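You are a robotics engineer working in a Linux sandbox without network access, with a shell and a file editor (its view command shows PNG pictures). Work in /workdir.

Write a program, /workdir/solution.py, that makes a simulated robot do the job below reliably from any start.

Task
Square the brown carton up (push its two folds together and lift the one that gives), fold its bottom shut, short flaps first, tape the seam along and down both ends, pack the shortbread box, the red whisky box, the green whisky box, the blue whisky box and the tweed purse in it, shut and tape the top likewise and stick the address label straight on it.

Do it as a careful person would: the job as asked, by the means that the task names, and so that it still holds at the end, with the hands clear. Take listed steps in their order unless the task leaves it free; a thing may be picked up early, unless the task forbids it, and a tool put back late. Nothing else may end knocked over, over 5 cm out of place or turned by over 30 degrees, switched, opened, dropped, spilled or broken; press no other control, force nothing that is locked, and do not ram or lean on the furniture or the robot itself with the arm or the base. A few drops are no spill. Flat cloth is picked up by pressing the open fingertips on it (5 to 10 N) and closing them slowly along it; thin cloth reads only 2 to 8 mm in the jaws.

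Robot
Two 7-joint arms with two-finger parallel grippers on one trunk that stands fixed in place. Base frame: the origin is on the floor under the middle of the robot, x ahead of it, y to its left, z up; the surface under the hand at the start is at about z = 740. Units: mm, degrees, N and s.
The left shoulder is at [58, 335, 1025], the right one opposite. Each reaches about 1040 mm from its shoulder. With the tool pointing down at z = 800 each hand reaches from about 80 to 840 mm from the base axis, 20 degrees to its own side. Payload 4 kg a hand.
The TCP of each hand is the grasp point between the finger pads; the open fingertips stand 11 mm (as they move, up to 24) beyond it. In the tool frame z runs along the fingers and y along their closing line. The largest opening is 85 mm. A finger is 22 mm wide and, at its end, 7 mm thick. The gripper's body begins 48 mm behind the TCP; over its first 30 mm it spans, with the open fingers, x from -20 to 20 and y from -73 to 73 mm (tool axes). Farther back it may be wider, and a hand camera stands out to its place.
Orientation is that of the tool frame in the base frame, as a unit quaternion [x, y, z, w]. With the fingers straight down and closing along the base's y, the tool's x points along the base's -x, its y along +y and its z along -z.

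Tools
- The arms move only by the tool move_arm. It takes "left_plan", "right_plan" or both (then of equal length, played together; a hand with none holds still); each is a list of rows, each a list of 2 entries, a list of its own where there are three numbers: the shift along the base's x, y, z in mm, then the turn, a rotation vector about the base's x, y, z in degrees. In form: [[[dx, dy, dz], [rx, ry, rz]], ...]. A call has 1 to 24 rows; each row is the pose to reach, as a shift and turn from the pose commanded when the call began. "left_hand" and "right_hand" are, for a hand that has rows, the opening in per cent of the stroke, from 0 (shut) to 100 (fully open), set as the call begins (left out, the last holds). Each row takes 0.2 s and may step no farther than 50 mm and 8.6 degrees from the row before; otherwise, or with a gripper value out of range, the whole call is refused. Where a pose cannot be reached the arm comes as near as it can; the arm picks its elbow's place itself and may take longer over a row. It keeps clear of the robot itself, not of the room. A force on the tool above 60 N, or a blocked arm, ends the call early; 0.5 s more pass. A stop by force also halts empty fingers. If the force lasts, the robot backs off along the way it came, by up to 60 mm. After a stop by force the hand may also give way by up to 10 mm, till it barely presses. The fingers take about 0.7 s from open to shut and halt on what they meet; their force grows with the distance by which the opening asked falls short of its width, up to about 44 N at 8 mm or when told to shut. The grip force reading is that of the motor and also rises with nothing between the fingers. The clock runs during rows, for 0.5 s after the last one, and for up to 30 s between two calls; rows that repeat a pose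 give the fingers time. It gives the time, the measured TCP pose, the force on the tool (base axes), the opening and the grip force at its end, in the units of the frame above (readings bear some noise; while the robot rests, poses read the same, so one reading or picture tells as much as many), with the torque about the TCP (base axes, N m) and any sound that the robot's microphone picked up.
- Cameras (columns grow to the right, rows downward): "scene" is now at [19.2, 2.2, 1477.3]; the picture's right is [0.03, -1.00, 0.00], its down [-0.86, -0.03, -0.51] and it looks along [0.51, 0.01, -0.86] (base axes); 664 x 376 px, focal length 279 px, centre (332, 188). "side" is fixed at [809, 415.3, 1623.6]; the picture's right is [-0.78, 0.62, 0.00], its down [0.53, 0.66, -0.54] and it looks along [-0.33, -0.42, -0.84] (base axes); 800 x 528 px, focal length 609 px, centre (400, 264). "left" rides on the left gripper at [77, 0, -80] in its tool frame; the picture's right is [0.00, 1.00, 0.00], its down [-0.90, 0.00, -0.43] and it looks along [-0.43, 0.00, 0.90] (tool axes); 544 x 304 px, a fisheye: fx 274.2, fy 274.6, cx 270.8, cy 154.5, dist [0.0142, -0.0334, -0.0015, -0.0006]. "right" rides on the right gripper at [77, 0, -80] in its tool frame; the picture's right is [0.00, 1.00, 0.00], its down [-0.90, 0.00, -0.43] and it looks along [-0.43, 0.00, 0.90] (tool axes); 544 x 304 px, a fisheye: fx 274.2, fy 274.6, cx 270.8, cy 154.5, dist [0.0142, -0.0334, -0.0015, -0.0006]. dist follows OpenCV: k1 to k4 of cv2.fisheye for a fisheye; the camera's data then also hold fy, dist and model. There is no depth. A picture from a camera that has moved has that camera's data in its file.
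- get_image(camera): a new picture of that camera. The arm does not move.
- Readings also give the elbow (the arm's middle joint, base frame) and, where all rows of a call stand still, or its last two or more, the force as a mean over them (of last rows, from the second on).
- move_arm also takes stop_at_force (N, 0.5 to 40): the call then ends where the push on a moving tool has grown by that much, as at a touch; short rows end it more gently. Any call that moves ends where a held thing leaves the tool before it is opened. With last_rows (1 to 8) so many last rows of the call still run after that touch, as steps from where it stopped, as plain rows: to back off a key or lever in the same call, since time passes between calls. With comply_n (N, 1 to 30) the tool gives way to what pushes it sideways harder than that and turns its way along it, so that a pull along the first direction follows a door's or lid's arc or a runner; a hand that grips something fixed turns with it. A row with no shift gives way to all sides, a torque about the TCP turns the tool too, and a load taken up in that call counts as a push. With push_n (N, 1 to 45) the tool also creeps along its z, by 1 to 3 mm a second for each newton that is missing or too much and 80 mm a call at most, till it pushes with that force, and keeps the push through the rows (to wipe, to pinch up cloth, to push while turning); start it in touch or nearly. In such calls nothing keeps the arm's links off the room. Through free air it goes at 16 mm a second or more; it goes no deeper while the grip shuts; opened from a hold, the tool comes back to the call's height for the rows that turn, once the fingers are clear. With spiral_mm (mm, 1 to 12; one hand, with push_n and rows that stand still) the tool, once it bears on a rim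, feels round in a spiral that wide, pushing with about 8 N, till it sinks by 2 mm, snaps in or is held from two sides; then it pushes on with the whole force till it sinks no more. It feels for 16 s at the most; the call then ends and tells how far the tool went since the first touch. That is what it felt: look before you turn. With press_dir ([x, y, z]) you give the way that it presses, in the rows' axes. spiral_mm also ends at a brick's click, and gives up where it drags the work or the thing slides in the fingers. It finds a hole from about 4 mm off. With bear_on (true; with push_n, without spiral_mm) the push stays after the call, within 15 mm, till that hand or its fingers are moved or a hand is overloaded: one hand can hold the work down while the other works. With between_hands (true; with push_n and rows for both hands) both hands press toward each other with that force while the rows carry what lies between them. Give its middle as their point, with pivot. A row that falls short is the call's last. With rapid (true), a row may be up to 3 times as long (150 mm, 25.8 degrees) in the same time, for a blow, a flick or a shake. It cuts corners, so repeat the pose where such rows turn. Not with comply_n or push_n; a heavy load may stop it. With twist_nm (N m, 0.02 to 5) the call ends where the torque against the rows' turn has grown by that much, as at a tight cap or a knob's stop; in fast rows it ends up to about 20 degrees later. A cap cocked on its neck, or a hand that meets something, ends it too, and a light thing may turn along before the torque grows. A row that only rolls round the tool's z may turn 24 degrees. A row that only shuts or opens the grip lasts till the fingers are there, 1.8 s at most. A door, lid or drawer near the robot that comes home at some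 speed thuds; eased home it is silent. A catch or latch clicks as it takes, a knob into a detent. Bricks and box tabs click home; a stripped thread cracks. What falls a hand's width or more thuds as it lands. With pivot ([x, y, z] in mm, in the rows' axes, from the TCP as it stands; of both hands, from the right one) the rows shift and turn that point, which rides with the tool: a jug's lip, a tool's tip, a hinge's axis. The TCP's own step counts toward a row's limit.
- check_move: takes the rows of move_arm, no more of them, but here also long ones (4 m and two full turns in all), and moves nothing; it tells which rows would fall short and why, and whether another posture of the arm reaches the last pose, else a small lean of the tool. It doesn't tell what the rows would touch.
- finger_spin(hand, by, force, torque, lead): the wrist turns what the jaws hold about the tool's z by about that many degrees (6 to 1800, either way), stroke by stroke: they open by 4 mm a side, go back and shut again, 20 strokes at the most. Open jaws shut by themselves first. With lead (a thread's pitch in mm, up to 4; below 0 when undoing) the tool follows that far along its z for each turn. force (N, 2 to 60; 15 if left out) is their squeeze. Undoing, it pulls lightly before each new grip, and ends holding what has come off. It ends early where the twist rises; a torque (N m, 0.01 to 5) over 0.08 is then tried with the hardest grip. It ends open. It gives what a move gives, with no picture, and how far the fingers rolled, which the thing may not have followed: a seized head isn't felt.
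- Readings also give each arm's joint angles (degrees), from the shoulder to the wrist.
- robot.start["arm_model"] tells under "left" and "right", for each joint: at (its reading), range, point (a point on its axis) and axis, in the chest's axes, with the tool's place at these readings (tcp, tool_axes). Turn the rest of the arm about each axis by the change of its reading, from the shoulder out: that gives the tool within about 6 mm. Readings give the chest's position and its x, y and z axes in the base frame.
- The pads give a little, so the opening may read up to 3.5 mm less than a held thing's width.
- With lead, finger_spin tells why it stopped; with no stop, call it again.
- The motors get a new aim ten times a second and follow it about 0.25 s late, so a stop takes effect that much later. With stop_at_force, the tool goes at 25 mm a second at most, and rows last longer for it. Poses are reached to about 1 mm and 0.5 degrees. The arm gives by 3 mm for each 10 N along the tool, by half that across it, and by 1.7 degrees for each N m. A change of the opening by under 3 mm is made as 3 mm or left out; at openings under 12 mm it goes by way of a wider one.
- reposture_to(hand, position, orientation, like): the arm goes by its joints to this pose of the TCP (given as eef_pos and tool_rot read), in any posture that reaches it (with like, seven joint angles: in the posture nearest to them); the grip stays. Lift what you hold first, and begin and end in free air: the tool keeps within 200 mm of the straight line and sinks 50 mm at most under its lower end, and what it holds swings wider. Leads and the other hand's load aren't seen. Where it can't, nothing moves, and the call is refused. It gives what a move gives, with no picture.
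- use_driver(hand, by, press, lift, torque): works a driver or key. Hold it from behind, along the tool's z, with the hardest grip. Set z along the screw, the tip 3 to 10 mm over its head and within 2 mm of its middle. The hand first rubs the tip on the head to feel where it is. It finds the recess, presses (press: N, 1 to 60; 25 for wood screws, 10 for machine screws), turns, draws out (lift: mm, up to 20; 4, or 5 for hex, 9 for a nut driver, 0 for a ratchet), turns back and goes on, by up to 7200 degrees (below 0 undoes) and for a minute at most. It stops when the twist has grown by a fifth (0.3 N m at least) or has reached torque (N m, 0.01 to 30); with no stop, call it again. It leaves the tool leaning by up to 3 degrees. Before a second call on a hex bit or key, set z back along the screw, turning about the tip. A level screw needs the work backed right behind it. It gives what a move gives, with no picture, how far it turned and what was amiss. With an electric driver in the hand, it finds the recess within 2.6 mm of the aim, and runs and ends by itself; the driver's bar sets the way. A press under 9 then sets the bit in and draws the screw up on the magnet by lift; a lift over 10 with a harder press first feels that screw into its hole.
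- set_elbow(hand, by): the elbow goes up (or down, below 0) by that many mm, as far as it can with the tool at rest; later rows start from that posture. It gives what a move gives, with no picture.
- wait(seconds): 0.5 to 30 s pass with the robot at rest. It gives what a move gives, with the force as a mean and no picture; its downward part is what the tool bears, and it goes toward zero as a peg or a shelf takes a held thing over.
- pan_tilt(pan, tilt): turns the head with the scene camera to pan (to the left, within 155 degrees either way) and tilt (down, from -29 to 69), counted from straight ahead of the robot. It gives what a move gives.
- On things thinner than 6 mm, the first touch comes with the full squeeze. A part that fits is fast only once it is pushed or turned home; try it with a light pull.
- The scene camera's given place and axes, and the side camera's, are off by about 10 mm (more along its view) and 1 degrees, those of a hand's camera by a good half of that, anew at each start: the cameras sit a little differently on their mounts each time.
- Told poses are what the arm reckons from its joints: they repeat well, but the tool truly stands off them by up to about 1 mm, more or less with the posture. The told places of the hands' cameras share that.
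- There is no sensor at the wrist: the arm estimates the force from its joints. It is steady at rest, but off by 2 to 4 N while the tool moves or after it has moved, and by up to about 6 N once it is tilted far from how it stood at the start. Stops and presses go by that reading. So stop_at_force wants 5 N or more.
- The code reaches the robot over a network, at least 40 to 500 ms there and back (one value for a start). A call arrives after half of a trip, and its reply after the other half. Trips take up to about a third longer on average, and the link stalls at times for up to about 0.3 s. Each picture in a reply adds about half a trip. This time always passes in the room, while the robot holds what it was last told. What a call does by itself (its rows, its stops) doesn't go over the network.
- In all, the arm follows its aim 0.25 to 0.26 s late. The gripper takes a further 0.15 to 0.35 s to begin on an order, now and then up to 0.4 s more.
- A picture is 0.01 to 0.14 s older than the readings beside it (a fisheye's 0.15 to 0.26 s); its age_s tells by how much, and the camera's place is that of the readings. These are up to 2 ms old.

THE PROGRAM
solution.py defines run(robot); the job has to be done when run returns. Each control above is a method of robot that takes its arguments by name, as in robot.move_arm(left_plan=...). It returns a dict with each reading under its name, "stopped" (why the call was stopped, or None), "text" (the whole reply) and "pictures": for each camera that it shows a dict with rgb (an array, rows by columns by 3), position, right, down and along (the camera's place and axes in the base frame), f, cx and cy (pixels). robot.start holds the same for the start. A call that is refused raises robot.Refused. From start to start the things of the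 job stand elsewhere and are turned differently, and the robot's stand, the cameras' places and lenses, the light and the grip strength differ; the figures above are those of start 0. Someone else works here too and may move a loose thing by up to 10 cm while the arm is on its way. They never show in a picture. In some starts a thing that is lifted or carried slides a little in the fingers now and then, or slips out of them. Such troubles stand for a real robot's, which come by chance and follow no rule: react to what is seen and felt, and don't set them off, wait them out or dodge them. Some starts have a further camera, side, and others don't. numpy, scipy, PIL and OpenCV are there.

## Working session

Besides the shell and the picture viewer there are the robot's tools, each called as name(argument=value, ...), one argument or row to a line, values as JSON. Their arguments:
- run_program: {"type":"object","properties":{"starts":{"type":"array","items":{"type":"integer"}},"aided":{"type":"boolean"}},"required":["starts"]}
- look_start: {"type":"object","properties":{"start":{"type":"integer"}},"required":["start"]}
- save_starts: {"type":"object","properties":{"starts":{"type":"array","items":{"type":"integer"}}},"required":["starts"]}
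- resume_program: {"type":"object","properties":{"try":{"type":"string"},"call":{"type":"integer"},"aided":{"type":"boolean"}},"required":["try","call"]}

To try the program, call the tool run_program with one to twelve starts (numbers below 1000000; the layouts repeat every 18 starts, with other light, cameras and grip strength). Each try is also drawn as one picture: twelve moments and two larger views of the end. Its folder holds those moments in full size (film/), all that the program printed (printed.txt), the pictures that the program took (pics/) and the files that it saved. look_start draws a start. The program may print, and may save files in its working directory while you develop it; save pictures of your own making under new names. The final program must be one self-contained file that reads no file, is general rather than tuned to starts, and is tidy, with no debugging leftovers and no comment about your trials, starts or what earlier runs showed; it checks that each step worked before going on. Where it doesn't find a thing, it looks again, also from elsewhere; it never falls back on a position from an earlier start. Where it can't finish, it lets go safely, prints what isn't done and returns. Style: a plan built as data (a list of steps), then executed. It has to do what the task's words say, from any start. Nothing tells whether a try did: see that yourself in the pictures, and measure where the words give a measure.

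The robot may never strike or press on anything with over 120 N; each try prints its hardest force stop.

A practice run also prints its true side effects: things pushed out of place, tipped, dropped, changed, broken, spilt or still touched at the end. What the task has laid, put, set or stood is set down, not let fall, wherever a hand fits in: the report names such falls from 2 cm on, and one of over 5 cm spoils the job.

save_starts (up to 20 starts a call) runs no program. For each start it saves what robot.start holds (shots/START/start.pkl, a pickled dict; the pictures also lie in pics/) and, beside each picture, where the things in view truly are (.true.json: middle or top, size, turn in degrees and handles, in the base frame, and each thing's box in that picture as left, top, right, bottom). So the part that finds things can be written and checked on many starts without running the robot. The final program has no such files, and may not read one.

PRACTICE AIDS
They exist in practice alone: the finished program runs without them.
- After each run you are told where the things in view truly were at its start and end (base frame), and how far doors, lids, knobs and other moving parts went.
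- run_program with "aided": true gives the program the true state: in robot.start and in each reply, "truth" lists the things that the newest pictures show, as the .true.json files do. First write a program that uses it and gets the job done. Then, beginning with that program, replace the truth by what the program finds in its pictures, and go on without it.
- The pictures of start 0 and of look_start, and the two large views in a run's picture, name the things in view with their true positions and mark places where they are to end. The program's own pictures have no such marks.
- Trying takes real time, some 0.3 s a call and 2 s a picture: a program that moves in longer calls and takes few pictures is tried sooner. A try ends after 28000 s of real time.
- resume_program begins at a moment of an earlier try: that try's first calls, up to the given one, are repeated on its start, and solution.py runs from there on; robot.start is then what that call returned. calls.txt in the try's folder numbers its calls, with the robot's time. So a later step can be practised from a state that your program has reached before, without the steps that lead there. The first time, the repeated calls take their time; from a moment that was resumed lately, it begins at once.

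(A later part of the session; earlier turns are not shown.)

```bash
cd /workdir && ls runs | tail -20 && wc -l src/*.py
```

```text
068_start16
068_start17
068_start2
068_start3
068_start4
068_start9
069_start11
069_start12
069_start13
069_start2
069_start36
069_start37
069_start4
069_start41
069_start42
069_start43
069_start44
069_start46
070_start11
070_start43
   446 src/a_core.py
   264 src/b_fit.py
   124 src/b_truth.py
   302 src/b_vision.py
   830 src/c_job.py
   166 src/dev.py
  2132 total
```

```bash
cd /workdir && cat pre2.py && cat runs/070_start11/out.txt | cut -c1-250 | tail -40; cat runs/070_start43/out.txt | cut -c1-250 | tail -60
```

```text
job.carton = job.room @ flat_pose(175, 60, 10, 50.5); job.flaps[:] = 90
_fetch = Job.fetch_gun
def fetch(s):
    say('fetch', s.robot.n, ints((inv(s.room) @ s.gun)[:2, 3]), ints(s.gun[2, 1:3]), round(yaw_of(s.gun))); s.snap('side'); _fetch(s); s.snap('side')
Job.fetch_gun = fetch
_lift = Job.gun_lift
for k in (7, 5, 6, 4, 7, 0):
    Job.gun_lift = lambda s, g: _lift(s, g)[:k or 6]
    if not carry_out(job, 'take', [(traced(Job.take_gun),)], 2): say('FAILED', k); job.snap('side'); break
    if k == 0: break
    if k == 7: job.travel('right', *job.tape_path())
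    job.load['right'], job.in_hand, job.gun_fell = [], None, True
    say('drop', k, job.robot.n)
    job.grip(right=40); job.back_off()

== survey from call 0 t=0.0

== square from call 36 t=78.0
[59 tape gun 77% by -143,279,0 err 35,-65,0] [67 tape gun 67% by 0,-2,2 err 11,-2,1] [80 tape gun 84% by 18,-63,-12 err 0,0,0] [95 tape gun 79% by 1,114,-56 err -9,0,-6] [149 tape gun 32% by -187,320,-73 err 0,0,0] !! 149 ['take_gun:1425', 'find_gun:
[187 tape gun 31% by -241,324,-82 err 0,0,0] !! 187 ['take_gun:1425', 'find_gun:837'] take: the tape gun is not to be seen

== survey from call 0 t=0.0

== square from call 37 t=74.0
[69 tape gun 77% by -35,252,62 err 0,0,0] [76 tape gun 75% by -2,-4,0 err 50,-31,-16] [105 tape gun 82% by -56,32,-74 err 7,-3,1] [112 tape gun 81% by 0,0,0 err 7,-3,1] [125 tape gun 70% by -181,4,-82 err 50,28,-18] [133 tape gun 61% by 3,-4,2 err 54
[187 tape gun 78% by 42,128,-83 err 56,24,-16] [196 tape gun 84% by -4,0,-2 err 55,22,-16] [225 tape gun 89% by 2,53,-4 err -2,-2,-1] [260 tape gun 66% by 79,263,68 err 0,0,0] [268 tape gun 43% by -2,2,-1 err 47,3,-24] !! 268 ['take_gun:1429', 'fetch
[313 tape gun 54% by 0,0,0 err 48,1,-24] !! 313 ['take_gun:1425', 'find_gun:837'] take: the tape gun is not to be seen
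```

```bash
cd /workdir && sed -n 1,420p src/c_job.py
```

```text
# ---------------------------------------------------------------- the job

def touching(point, rot, towards, width=0):
    """The tool's pose with the fingertip edge that leads in a direction at this point."""
    lead = 11 * np.clip(30 * rot[:, 0] @ towards, -1, 1)
    return tip_pose(point - rot[:, 0] * lead, rot, width)


def raised(frame, by):
    return shifted(frame, Z * by)


class Job(Senses):

    def fixed_blocks(self):
        leaflets = block(self.room @ pose((492, 0, 0), turn(Y, 20)), (0, -1200, 0), (300, 215, 288))
        return [block(self.room, low, high) for low, high in FURNITURE] + [leaflets]

    def label_blocks(self):
        return [block(self.label, (-57, -38, -5), (57, 38, 0)), block(self.label, (-35, -50, -75), (85, 50, -62)),
                block(self.label, (-28, -23, -75), (57, 23, 0))]

    def loose_blocks(self):
        blocks = [block(place, -vec(*GOODS[name]) / 2, vec(*GOODS[name]) / 2) for name, place in self.things.items()]
        if self.label is not None:
            blocks += self.label_blocks()
        if self.gun is not None and self.in_hand is None:
            blocks += gun_blocks(self.gun)
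        return blocks

    def carton_blocks(self):
        if self.carton is None:
            return []
        low, high = self.extent()
        spread = Y * FLAP * sin(max(0, -self.flaps[1][1]))
        return [block(self.carton, low, high), block(self.carton, HALF * (-1, -1, 1) - spread, high + spread)]

    def obstacles(self):
        return self.fixed_blocks() + self.loose_blocks() + self.carton_blocks()

    def gaps(self, hand, q, links_only=False, other_arm=True):
        """Also keeps a held gun from lying level, as it may then droop in the fingers."""
        gaps = super().gaps(hand, q, links_only, other_arm)
        if hand == "right" and self.in_hand is not None and not links_only:
            level = np.abs(forward(hand, q)[1][..., 2:, :] @ self.in_hand[2, :3])
            gaps = np.concatenate([gaps, 115 - 150 * level], -1)
        return gaps

    def extent(self):
        heights = [CARD + FLAP * cos(np.clip(min(angles), 0, 90)) - CARD * (min(angles) <= 0) for angles in self.flaps]
        return -HALF - Z * heights[0], HALF + Z * heights[1]

    def awkwardness(self, paths, avoid=()):
        """The cost of paths for the arms, with that of coming near things or each other, or at first near avoid."""
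        balls = np.vstack([HAND_BALLS[2:], (0, 0, -HAND, 60)])
        centres = [np.array([at(p, balls[:, :3]) for p in path]) for path in paths.values()]
        gap = min((distance_to(self.fixed_blocks() + self.loose_blocks(), c) - balls[:, 3]).min() for c in centres)
        gap = min(gap, (distance_to(avoid, centres[0][:2]) - balls[:, 3]).min())
        if len(centres) == 2:
            apart = norm(centres[0][:, :, None] - centres[1][:, None]) - balls[:, 3] - balls[:, 3:]
            gap = min(gap, apart.min() - 10)
        return sum(self.rate(h, path)[1][0] for h, path in paths.items()) + 0.5 * max(0, 10 - gap) ** 2

    def easiest(self, paths_of, *choices, avoid=()):
        """The combination of choices whose paths suit the arms best."""
        return min(product(*choices), key=lambda c: self.awkwardness(paths_of(*c), avoid))

    def both(self, path_of, **options):
        return self.move(**{h: path_of(h) for h in HANDS}, **options)

    def squeeze(self, left, right, force):
        self.move(left, right, step=50, degrees=8.5, push_n=force, between_hands=True)

    # ------------------------------------------------------------ squaring up

    def flat_merit(self, flat):
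        """How well a place suits the flat carton: it and the fingers at its folds need room, the arms easy reach."""
        blocks = self.loose_blocks()
        rim = at(flat, list(product(np.linspace(-110, 260, 13), np.linspace(-125, 125, 9), [10])))
        fingers = at(flat, [(s, t * k, z) for s, t, z in ((-139, 26, 10), (288, 26, 10), (298, 49, 50)) for k in (-1, 0, 1)])
        room = min(12, distance_to(blocks, fingers).min(), distance_to(blocks, rim).min() + 15,
                   at(inv(self.room), fingers)[:, 0].min() - 40)
        return room - max(0, abs(flat[0, 3] - 485) - 35) / 12 - max(0, abs(wrap(yaw_of(flat) + 90)) - 8) / 2

    def slide_way(self, start, goal):
        """Poses for the middle of the flat carton that swerve round the loose things."""
        rim = [(s, t, 0) for s in np.linspace(-185, 185, 13) for t in np.linspace(-125, 125, 9)]

        def way(swerve):
            return [shifted(between(start, goal, f), swerve * min(1, 4 * f, 4 - 4 * f)) for f in np.linspace(0, 1, 25)]

        def cost(swerve):
            points = np.array([at(p, rim) for p in way(swerve)])
            gaps = np.minimum(distance_to(self.loose_blocks(), points), 490 - at(inv(self.room), points)[..., 0]).min(1)
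            elbow_room = norm(points.mean(1)[:, :2] - SHOULDER["left"][:2]) - 305
            return (np.maximum(0, 15 - np.r_[gaps, elbow_room]) ** 2).sum() + norm(swerve)

        return way(min(vec(*product(range(-100, 101, 20), range(-100, 101, 20), [0])), key=cost))

    def lay_flat(self):
        """Slides the flat carton under two fingertips till its folds lie left and right, and free."""
        self.find_flat()
        places = product(range(140, 261, 15), range(0, 101, 10), range(-102, -77, 6))
        goal = max((self.room @ flat_pose(*place, 0) for place in places), key=self.flat_merit)
        centre = pose((SHORT / 2, 0, 10))
        for attempt in range(7):
            if self.flat_merit(self.flat) > self.flat_merit(goal) - 4 - attempt / 2:
                return
            start, angle = self.flat @ centre, wrap(yaw_of(goal) - yaw_of(self.flat))
            pieces = int(abs(angle) // 50 + 1)
            frames = [p @ inv(start) for p in self.slide_way(start, goal @ centre)[:24 // pieces + 1]]
            rot = turn(Z, -angle / pieces / 2) @ axes(-Z, -X)
            rows = {h: [f @ tip_pose(start[:3, 3] + rot[:, 1] * SIDE[h] * 100, rot) for f in frames] for h in HANDS}
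            self.grip(left=0, right=0)
            self.travel_both({h: [raised(rows[h][0], 100), *rows[h][::4]] for h in HANDS})
            self.find_flat(within=20)
            self.both(lambda h: raised(rows[h][0], 4), step=20)
            self.both(lambda h: [rows[h][0]] * 5 + rows[h], step=12, push_n=8, press_dir=[0, 0, -1])
            self.both(lambda h: raised(self.aim[h], 150), step=25)
            self.flat = frames[-1] @ self.flat
            self.find_flat()
        raise Trouble("the flat carton does not slide")

    def square_up(self):
        a, b = self.flat[:3, 0], self.flat[:3, 1]
        middle = self.flat[:3, 3].copy()

        def stop(s, lean, height=0.8):
            return touching(middle + a * s + Z * (height + 22 * sin(lean)), turn(b, -lean) @ axes(-Z, -a), a, 10)

        def lifter(s, height, lean=0):
            return touching(middle + a * s + Z * height, turn(b, lean) @ axes(-Z, a), -a, 10)

        def arc(angle):
            return lifter(LONG / 2 + SHORT * cos(angle) + CARD * sin(angle), SHORT * sin(angle) - 5)

        def catch(angle, sink=0, back=0):
            z, y = -cos(60) * a - sin(60) * Z, -sin(60) * a + cos(60) * Z
            corner = middle + a * (LONG / 2 + (SHORT - sink) * cos(angle)) + Z * (CARD + (SHORT - sink) * sin(angle))
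            corner += CARD * (Z + a * np.tan(np.radians(90 - max(angle, 80) / 2)))
            tips = corner - 20 * (a / np.tan(np.radians(max(angle, 60))) + Z) + 20 * y
            return pose(tips - z * 22 + (a + Z) * 0.7 * back, axes(z, b))

        self.grip(left=34, right=34)
        self.travel("left", stop(-117, 6, 90), stop(-117, 6), push=a)
        self.travel("right", lifter(266, 90, -4), lifter(266, 1, -4), push=a)
        self.find_flat(within=5)
        self.move(stop(-117, 6, 10), lifter(266, 10, -4))
        self.move([stop(-117, 6), stop(-106, 6)], [lifter(266, 1, -4), lifter(256, 1, -4)], step=5)
        for force, rise, inward, n in ((42, 12, 0, 8), (22, 35, 6, 8), (6, 6, 2, 4)):
            rows = [shifted(self.aim["right"], (Z * rise - a * inward) * (i + 1) / n) for i in range(n)]
            self.squeeze([self.aim["left"]] * n, rows, force)
        middle += a * ((at(self.tool("left"), (-11, 0, 23.5)) - middle) @ a + 111)
        angles = range(30, 86, 5)
        self.move([stop(-111 - 2 * sin(t), np.clip(t - 40, 6, 30)) for t in angles], [arc(t) for t in angles],
                  step=20, hold=12)
        self.move(right=[arc(t) for t in range(80, 19, -10)] + [lifter(265, 80)], step=25)
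        self.move([stop(-122, 30), stop(-114, 30)], [lifter(265, 140), lifter(265, 200)], right_width=40, step=20)
        self.travel("right", catch(28, 0, 70), catch(90), catch(131))
        self.move(right=[catch(28, 0, 25), catch(28)], step=12)
        self.move(right=[catch(t, 2 * np.clip((t - 60) / 30, 0, 1)) for t in range(30, 97, 6)], step=20)
        self.move(right=catch(96, 2), hold=5, push_n=20, press_dir=[0, 0, -1], bear_on=True)
        sink = catch(96)[2, 3] - self.tool("right")[2, 3] + 5
        self.move(left=stop(-124, 30), step=4)
        self.move(left=[stop(-140, 30, 45), stop(-250, 30, 200)])
        self.aim["right"] = raised(self.tool("right"), -5)
        self.move(right=[catch(t, sink * np.clip((126 - t) / 20, 0, 1)) for t in range(102, 133, 6)], step=20)
        self.wait(8)
        self.move(right=[catch(t, sink * np.clip((126 - t) / 20, 0, 0.6)) for t in range(126, 89, -6)], step=20)
        self.move(right=catch(90, 0, 70), step=15)
        self.carton = pose(middle + Z * HALF[1], axes(b, a))

    # ------------------------------------------------------------ carrying the carton between both hands

    def resting(self, frame, lift=0):
        """The carton's pose at the height at which it stands on the table."""
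        low, high = self.extent()
        down = frame[2, :3]
        out = frame.copy()
        out[2, 3] = TABLE + lift - np.minimum(down * low, down * high).sum()
        return out

    def carry(self, spot, roll, swivel, leans, phases, rise):
        """Rolls and swivels the carton on to a spot, held by the walls that face left and right."""
        start = self.carton
        k = np.argmax(np.abs((turn(Z, swivel / 2) @ start[:3, :3])[1, :2]))
        across = start[:3, k] * np.sign(start[1, k])
        frames = [self.resting(pose(start[:3, 3] + f * (spot - start[:3, 3]),
                                    turn(Z, swivel * f) @ turn(across, roll * f) @ start[:3, :3]), 10)
                  for f in np.linspace(0, 1, 16)]
        end = self.resting(frames[-1])

        def held(h, slant, frame, gap=0):
            out, down = SIDE[h] * across, turn(across, slant[1] * (np.sign(roll) or SIDE[h])) @ -Z
            rot = axes(-out * cos(slant[0]) + down * sin(slant[0]), -down)
            point = start[:3, 3] + turn(across, -roll) @ Z * rise + out * (HALF[k] + gap)
            return frame @ inv(start) @ touching(point, rot, -out, 85)

        def way(h, *slant):
            return [raised(held(h, slant, start, 40), 40), held(h, slant, start, 40),
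                    *[held(h, slant, f) for f in frames[::3]],
                    held(h, slant, end, 25), raised(held(h, slant, end, 40), 40)]

        slants = {h: self.easiest(lambda *slant: {h: way(h, *slant)}, leans, phases) for h in HANDS}
        path = {h: way(h, *slants[h]) for h in HANDS}
        self.grip(left=85, right=85)
        self.travel_both(path)
        self.find_carton(within=12)
        self.both(lambda h: path[h][1])
        self.both(lambda h: held(h, slants[h], start), step=10)
        self.squeeze([self.aim["left"]] * 5, [self.aim["right"]] * 5, 15)
        gap = {h: (self.tool(h) - held(h, slants[h], start))[:3, 3] @ across * SIDE[h] for h in HANDS}
        self.squeeze(*[[held(h, slants[h], f, gap[h]) for f in frames] for h in HANDS], 15)
        self.squeeze(*[[raised(self.aim[h], -d) for d in (3, 6, 8, 10, 11)] for h in HANDS], 12)
        self.both(lambda h: held(h, slants[h], end, gap[h] + 25), step=8)
        self.both(lambda h: path[h][-1])
        self.carton = end @ inv(start) @ shifted(start, across * (gap["left"] - gap["right"]) / 2)

    def work_spot(self):
        """A spot in easy reach of both hands, away from the loose things."""
        spots = at(self.room, list(product(range(140, 231, 10), range(-70, 101, 10), [20])))
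        merit = np.minimum(distance_to(self.loose_blocks(), spots), 205) - 0.15 * np.abs(spots[:, 1])
        return spots[np.argmax(merit - 0.3 * np.maximum(0, np.abs(spots[:, 0] - 470) - 20))]

    def roll_over(self, angle, leans, phases, rise=0):
        self.find_carton()
        across = self.carton[:3, np.argmax(np.abs(self.carton[1, :2]))]
        self.carry(self.work_spot(), angle, np.degrees(np.arctan(across[0] / across[1])), leans, phases, rise)

    def place_for_tape(self, leans, rise):
        """Swivels the carton to the place where the gun has the most room."""
        self.find_carton()
        height = self.top()[2, 3] - TABLE
        corners = rims(self.loose_blocks() + [b for gun in self.gun_lift(pose()) for b in gun_blocks(gun)])

        def room(place):
            top = self.room @ flat_pose(*place, height)
            crowding = max(0, 20 - distance_to([block(top, (-113, -78, -300), (113, 78, 0))], corners).min())
            elbow_room = (norm(at(top, (-85, 0, 0))[:2] - SHOULDER["left"][:2]) - 265) / 2
            return min(25, elbow_room, self.taping_room(top)) - crowding ** 2 / 15 - abs(top[1, 3]) / 30 - abs(place[2]) / 15

        places = sorted(product((135, 175), (-30, 30, 90, 150), (-18, -3, 12)), key=room)[-3:]
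        place = max(((max(135, d + i), y + j, yaw + k) for d, y, yaw in places
                     for i, j, k in product((-20, 0, 20), (-25, 0, 25), (-8, 0, 8))), key=room)
        print("place", place, round(room(place)))
        self.swivel_to(self.room @ flat_pose(*place), leans, rise)

    def place_for_label(self):
        self.find_carton()
        self.swivel_to(flat_pose(*at(self.room, (np.clip(500 - self.room[0, 3], 160, 250), 200, 0))[:2], -45), (50, 65), 10)

    def swivel_to(self, goal, leans, rise):
        while True:
            angle = wrap(yaw_of(goal) - yaw_of(self.carton), 180)
            self.carry(goal[:3, 3], 0, angle / (abs(angle) // 62 + 1), leans, (-15, 0, 15), rise)
            if abs(angle) < 62:
                return
            self.find_carton()

    # ------------------------------------------------------------ flaps

    def flap_path(self, h, long, out, lean, sway, angles, lever=52):
        """Poses that take shut fingers to a flap (2), push it through angles (13) and leave it (6).

        A flap stands upright at 0 degrees and is shut at 90."""
        top, face = self.top(), np.sign(angles[-1])
        hinge = top[:3, 3] + out * (SHORT if long else LONG) / 2 - Z * (CARD if long else 6.5)
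        side = np.cross(Z, out)
        side *= np.sign(side @ (SHOULDER[h] - hinge))
        rot = axes(-out * sin(lean) - side * sin(sway) - Z * cos(lean), out)

        def on_flap(angle):
            along, normal = Z * cos(angle) - out * sin(angle), face * (out * cos(angle) + Z * sin(angle))
            bulk = 11 * abs(rot[:, 0] @ normal) + 7 * abs(rot[:, 1] @ normal)
            return tip_pose(hinge + along * max(lever, angle / 2.4) + normal * (CARD * (face > 0) + bulk), rot)

        ready = shifted(on_flap(0), face * out * (20 + FLAP * abs(sin(angles[0]))))
        back = [on_flap(t) for t in np.linspace(angles[-1], angles[-1] - face * 65, 5)]
        return [raised(ready, 97 - lever), ready, *[on_flap(t) for t in np.linspace(0, angles[-1], 13)],
                *back, raised(back[-1], top[2, 3] + 125 - back[-1][2, 3])]

    def bend(self, long, angles, hold):
        """Pushes a pair of flaps through these angles, one with each hand."""
        self.find_carton()
        top = self.top()

        def paths(sign, lean_left, lean_right, sway):
            return {h: self.flap_path(h, long, top[:3, int(long)] * sign * SIDE[h], lean, sway, angles)
                    for h, lean in zip(HANDS, (lean_left, lean_right))}

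        sideways = top[1, int(long)]
        if abs(sideways) > 0.7:
            rows = paths(*self.easiest(paths, [np.sign(sideways)], (20, 30), (20, 30), (0, 12)))
        else:
            rows = paths(*self.easiest(paths, (1, -1), (0, 12, 24), (0, 12, 24), (0, 12)))
        self.grip(left=0, right=0)
        self.travel_both(rows)
        self.find_carton(within=8)
        self.both(lambda h: rows[h][1:15], step=15)
        self.wait(hold)
        self.both(lambda h: rows[h][15:], step=20)

    def best_flap_path(self, h, long, out, angles, aside=(0, 0, 0)):
        def paths(slant):
            return {h: [shifted(p, aside) for p in self.flap_path(h, long, out, *slant, angles, 55)]}

        return paths(*self.easiest(paths, ((24, 0), (24, 12), (30, 0), (30, 12), (18, 22))))[h]

    def shut_top(self):
        """The goods keep the short flaps from being creased hard, so a hand holds them till a long one does."""
        self.find_carton()
        top = self.top()
        b = top[:3, 1]
        rot = axes(-Z * cos(8) - b * sin(8), b)

        def span(a, angle, back=0):
            pad = a * (LONG / 2 - 63 * sin(angle) + CARD * cos(angle)) + Z * (63 * cos(angle) - 4)
            return touching(top[:3, 3] + pad + a * (back - 42.5) + b * 25, rot, -Z, 85)

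        def shorts(a):
            return ([raised(span(a, 0, 20), 40), span(a, 0, 20), *[span(a, t) for t in np.linspace(0, 95, 13)]],
                    self.best_flap_path("right", False, -a, (0, 99), -20 * b))

        left, short = min(shorts(top[:3, 0]), shorts(-top[:3, 0]),
                          key=lambda pair: self.awkwardness({h: path[:15] for h, path in zip(HANDS, pair)}))
        first = self.best_flap_path("right", True, -b, (-30, 90))
        second = self.best_flap_path("left", True, b, (-30, 92))
        self.grip(left=85, right=0)
        self.travel_both({"left": left, "right": short})
        self.find_carton(within=8)
        self.move(left[1:], short[1:15], step=15)
        self.move(right=short[15:], step=20)
        self.travel("right", *first)
        self.move(right=first[1:11], step=15)
        self.move(left=raised(left[-1], 130), step=20)
        self.move(right=first[11:15], step=15)
        self.grip(left=0)
        self.move(right=self.aim["right"], hold=5, push_n=15, press_dir=[0, 0, -1], bear_on=True)
        self.travel("left", *second)
        self.move(left=second[1:15], step=15)
        self.move(left=self.aim["left"], hold=5, push_n=13, press_dir=[0, 0, -1])
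        self.wait(8)
        self.move(second[15:], first[15:], step=20)

    # ------------------------------------------------------------ taping

    def taping_room(self, top):
        """How much room the right arm and the gun have, at the least, while taping a carton at this place."""
        path = [over_seam(top, *p) @ GUN_GRIP for p in tape_way(top)]
        q = postures("right", path[0], 12)
        if not len(q):
            return -1e3
        track, miss = follow("right", q, subdivide([path], 70, 15)[0])
        centres, radii = arm_balls("right", track, [gun_balls(GUN_GRIP)[2:]])
        shoulder = block(pose(SHOULDER["left"]), (-60, -90, -290), (120, 150, 100))
        blocks = OWN_BODY + self.fixed_blocks() + self.label_blocks() + [shoulder]
        gap = (distance_to(blocks, centres) - radii).min((0, 2))
        return (np.minimum(gap, 4 * joint_margin(track).min(0) - 10) - 5 * np.maximum(0, miss - 3)).max()

    def keep_taping_room(self):
        self.find_carton()
        if self.taping_room(self.top()) < 0:
            if self.in_hand is not None:
                self.return_gun()
            self.place_for_tape((50, 65, 80), 15)

    def gun_stage(self):
        """The place from which the gun is lifted, clear of the label and the lamps."""
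        return self.room @ flat_pose(min(300, (inv(self.room) @ self.label)[0, 3] - 135), -335, 0, 0)

    def fetching_path(self, side, lean, tilt):
        """Poses that pinch the end of the gun's handle (2), lift it so that the gun hangs, and lay it on its back."""
        def hand(point, yaw, lean, tilt):
            return pose(point, turn(Z, yaw) @ turn(X, lean) @ turn(Y, tilt) @ axes(-Z, side * X)) @ pose(-10 * Z)

        stage, end = self.gun_stage(), at(self.gun, (-272, 34.5, 0))
        end[2] = max(end[2], TABLE + 15 + 0.3 * np.hypot(lean, tilt))
        ahead, yaw = turn(Z, yaw_of(self.gun)) @ X, yaw_of(stage)
        angle = wrap(yaw_of(self.gun) + 180 * (self.gun[2, 2] < self.gun[2, 1]) - yaw)
        nearer = X * max(0, at(inv(self.room), end + 140 * ahead)[0] - 290)
        hanging, over = vec(*(end + 140 * ahead - nearer)[:2], TABLE + 385), at(stage, (-100, 34.5, 385))
        grasp = hand(end, yaw + angle, lean, tilt)
        return [raised(grasp, 110), grasp, shifted(grasp, 70 * ahead + 170 * Z - nearer / 3),
                *[hand(hanging * f + over * (1 - f), yaw + angle * f, lean * f / 2, tilt * f / 2) for f in (1, 0.5, 0)],
                *[hand(at(stage, (-back - 272 * cos(t), 34.5, 284 * sin(t) + 29 * cos(t))), yaw, 0, 20 - t * 0.6)
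                  for t, back in ((90, 100), (75, 100), (60, 100), (45, 90), (25, 40))],
                hand(at(stage, (-272, 34.5, 62 - 32 * abs(self.gun[2, 2]))), yaw, 62 - 62 * abs(self.gun[2, 2]), 20)]

    def fetch_gun(self):
        """Brings the gun back from wherever and however it lies."""
        way = self.easiest(lambda *way: {"right": self.fetching_path(*way)}, (1, -1), (0, 12, -12, 24, -24), (0, 25, -25),
                           avoid=self.carton_blocks())
        width = 32 - 10 * abs(self.gun[2, 2])
        self.park("left")
        self.grip(right=width + 22)
        self.travel("right", *self.fetching_path(*way))
        self.find_gun(within=25)
        _, grasp, *path = self.fetching_path(*way)
        self.move(right=[raised(grasp, 60), grasp], step=20)
        self.grip(right=width - 3)  # lightly, so that it can swing
        self.gun, self.gun_fell = self.gun_stage() @ GUN_RESTS[0], True
        self.move(right=path, step=14, degrees=6)
        self.grip(right=width + 22)
        self.move(right=[raised(path[-1] @ pose(-45 * Z), by) for by in (0, 70)], step=12)
        self.park("right")

    def take_gun(self):
        if self.load["right"]:
            return
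        for _ in range(3):
            self.find_gun()
            shift, spin = difference(self.gun, self.gun_stage())
            if norm(shift) < 160 and norm(spin) < 45 or norm((self.gun - self.gun_home)[:3, 3]) < 10:
                break
            self.fetch_gun()
        else:
            raise Trouble("the gun does not lie ready")
        taping = self.rate("right", [over_seam(self.top(), *p) @ GUN_GRIP for p in tape_way(self.top())])[0]
```

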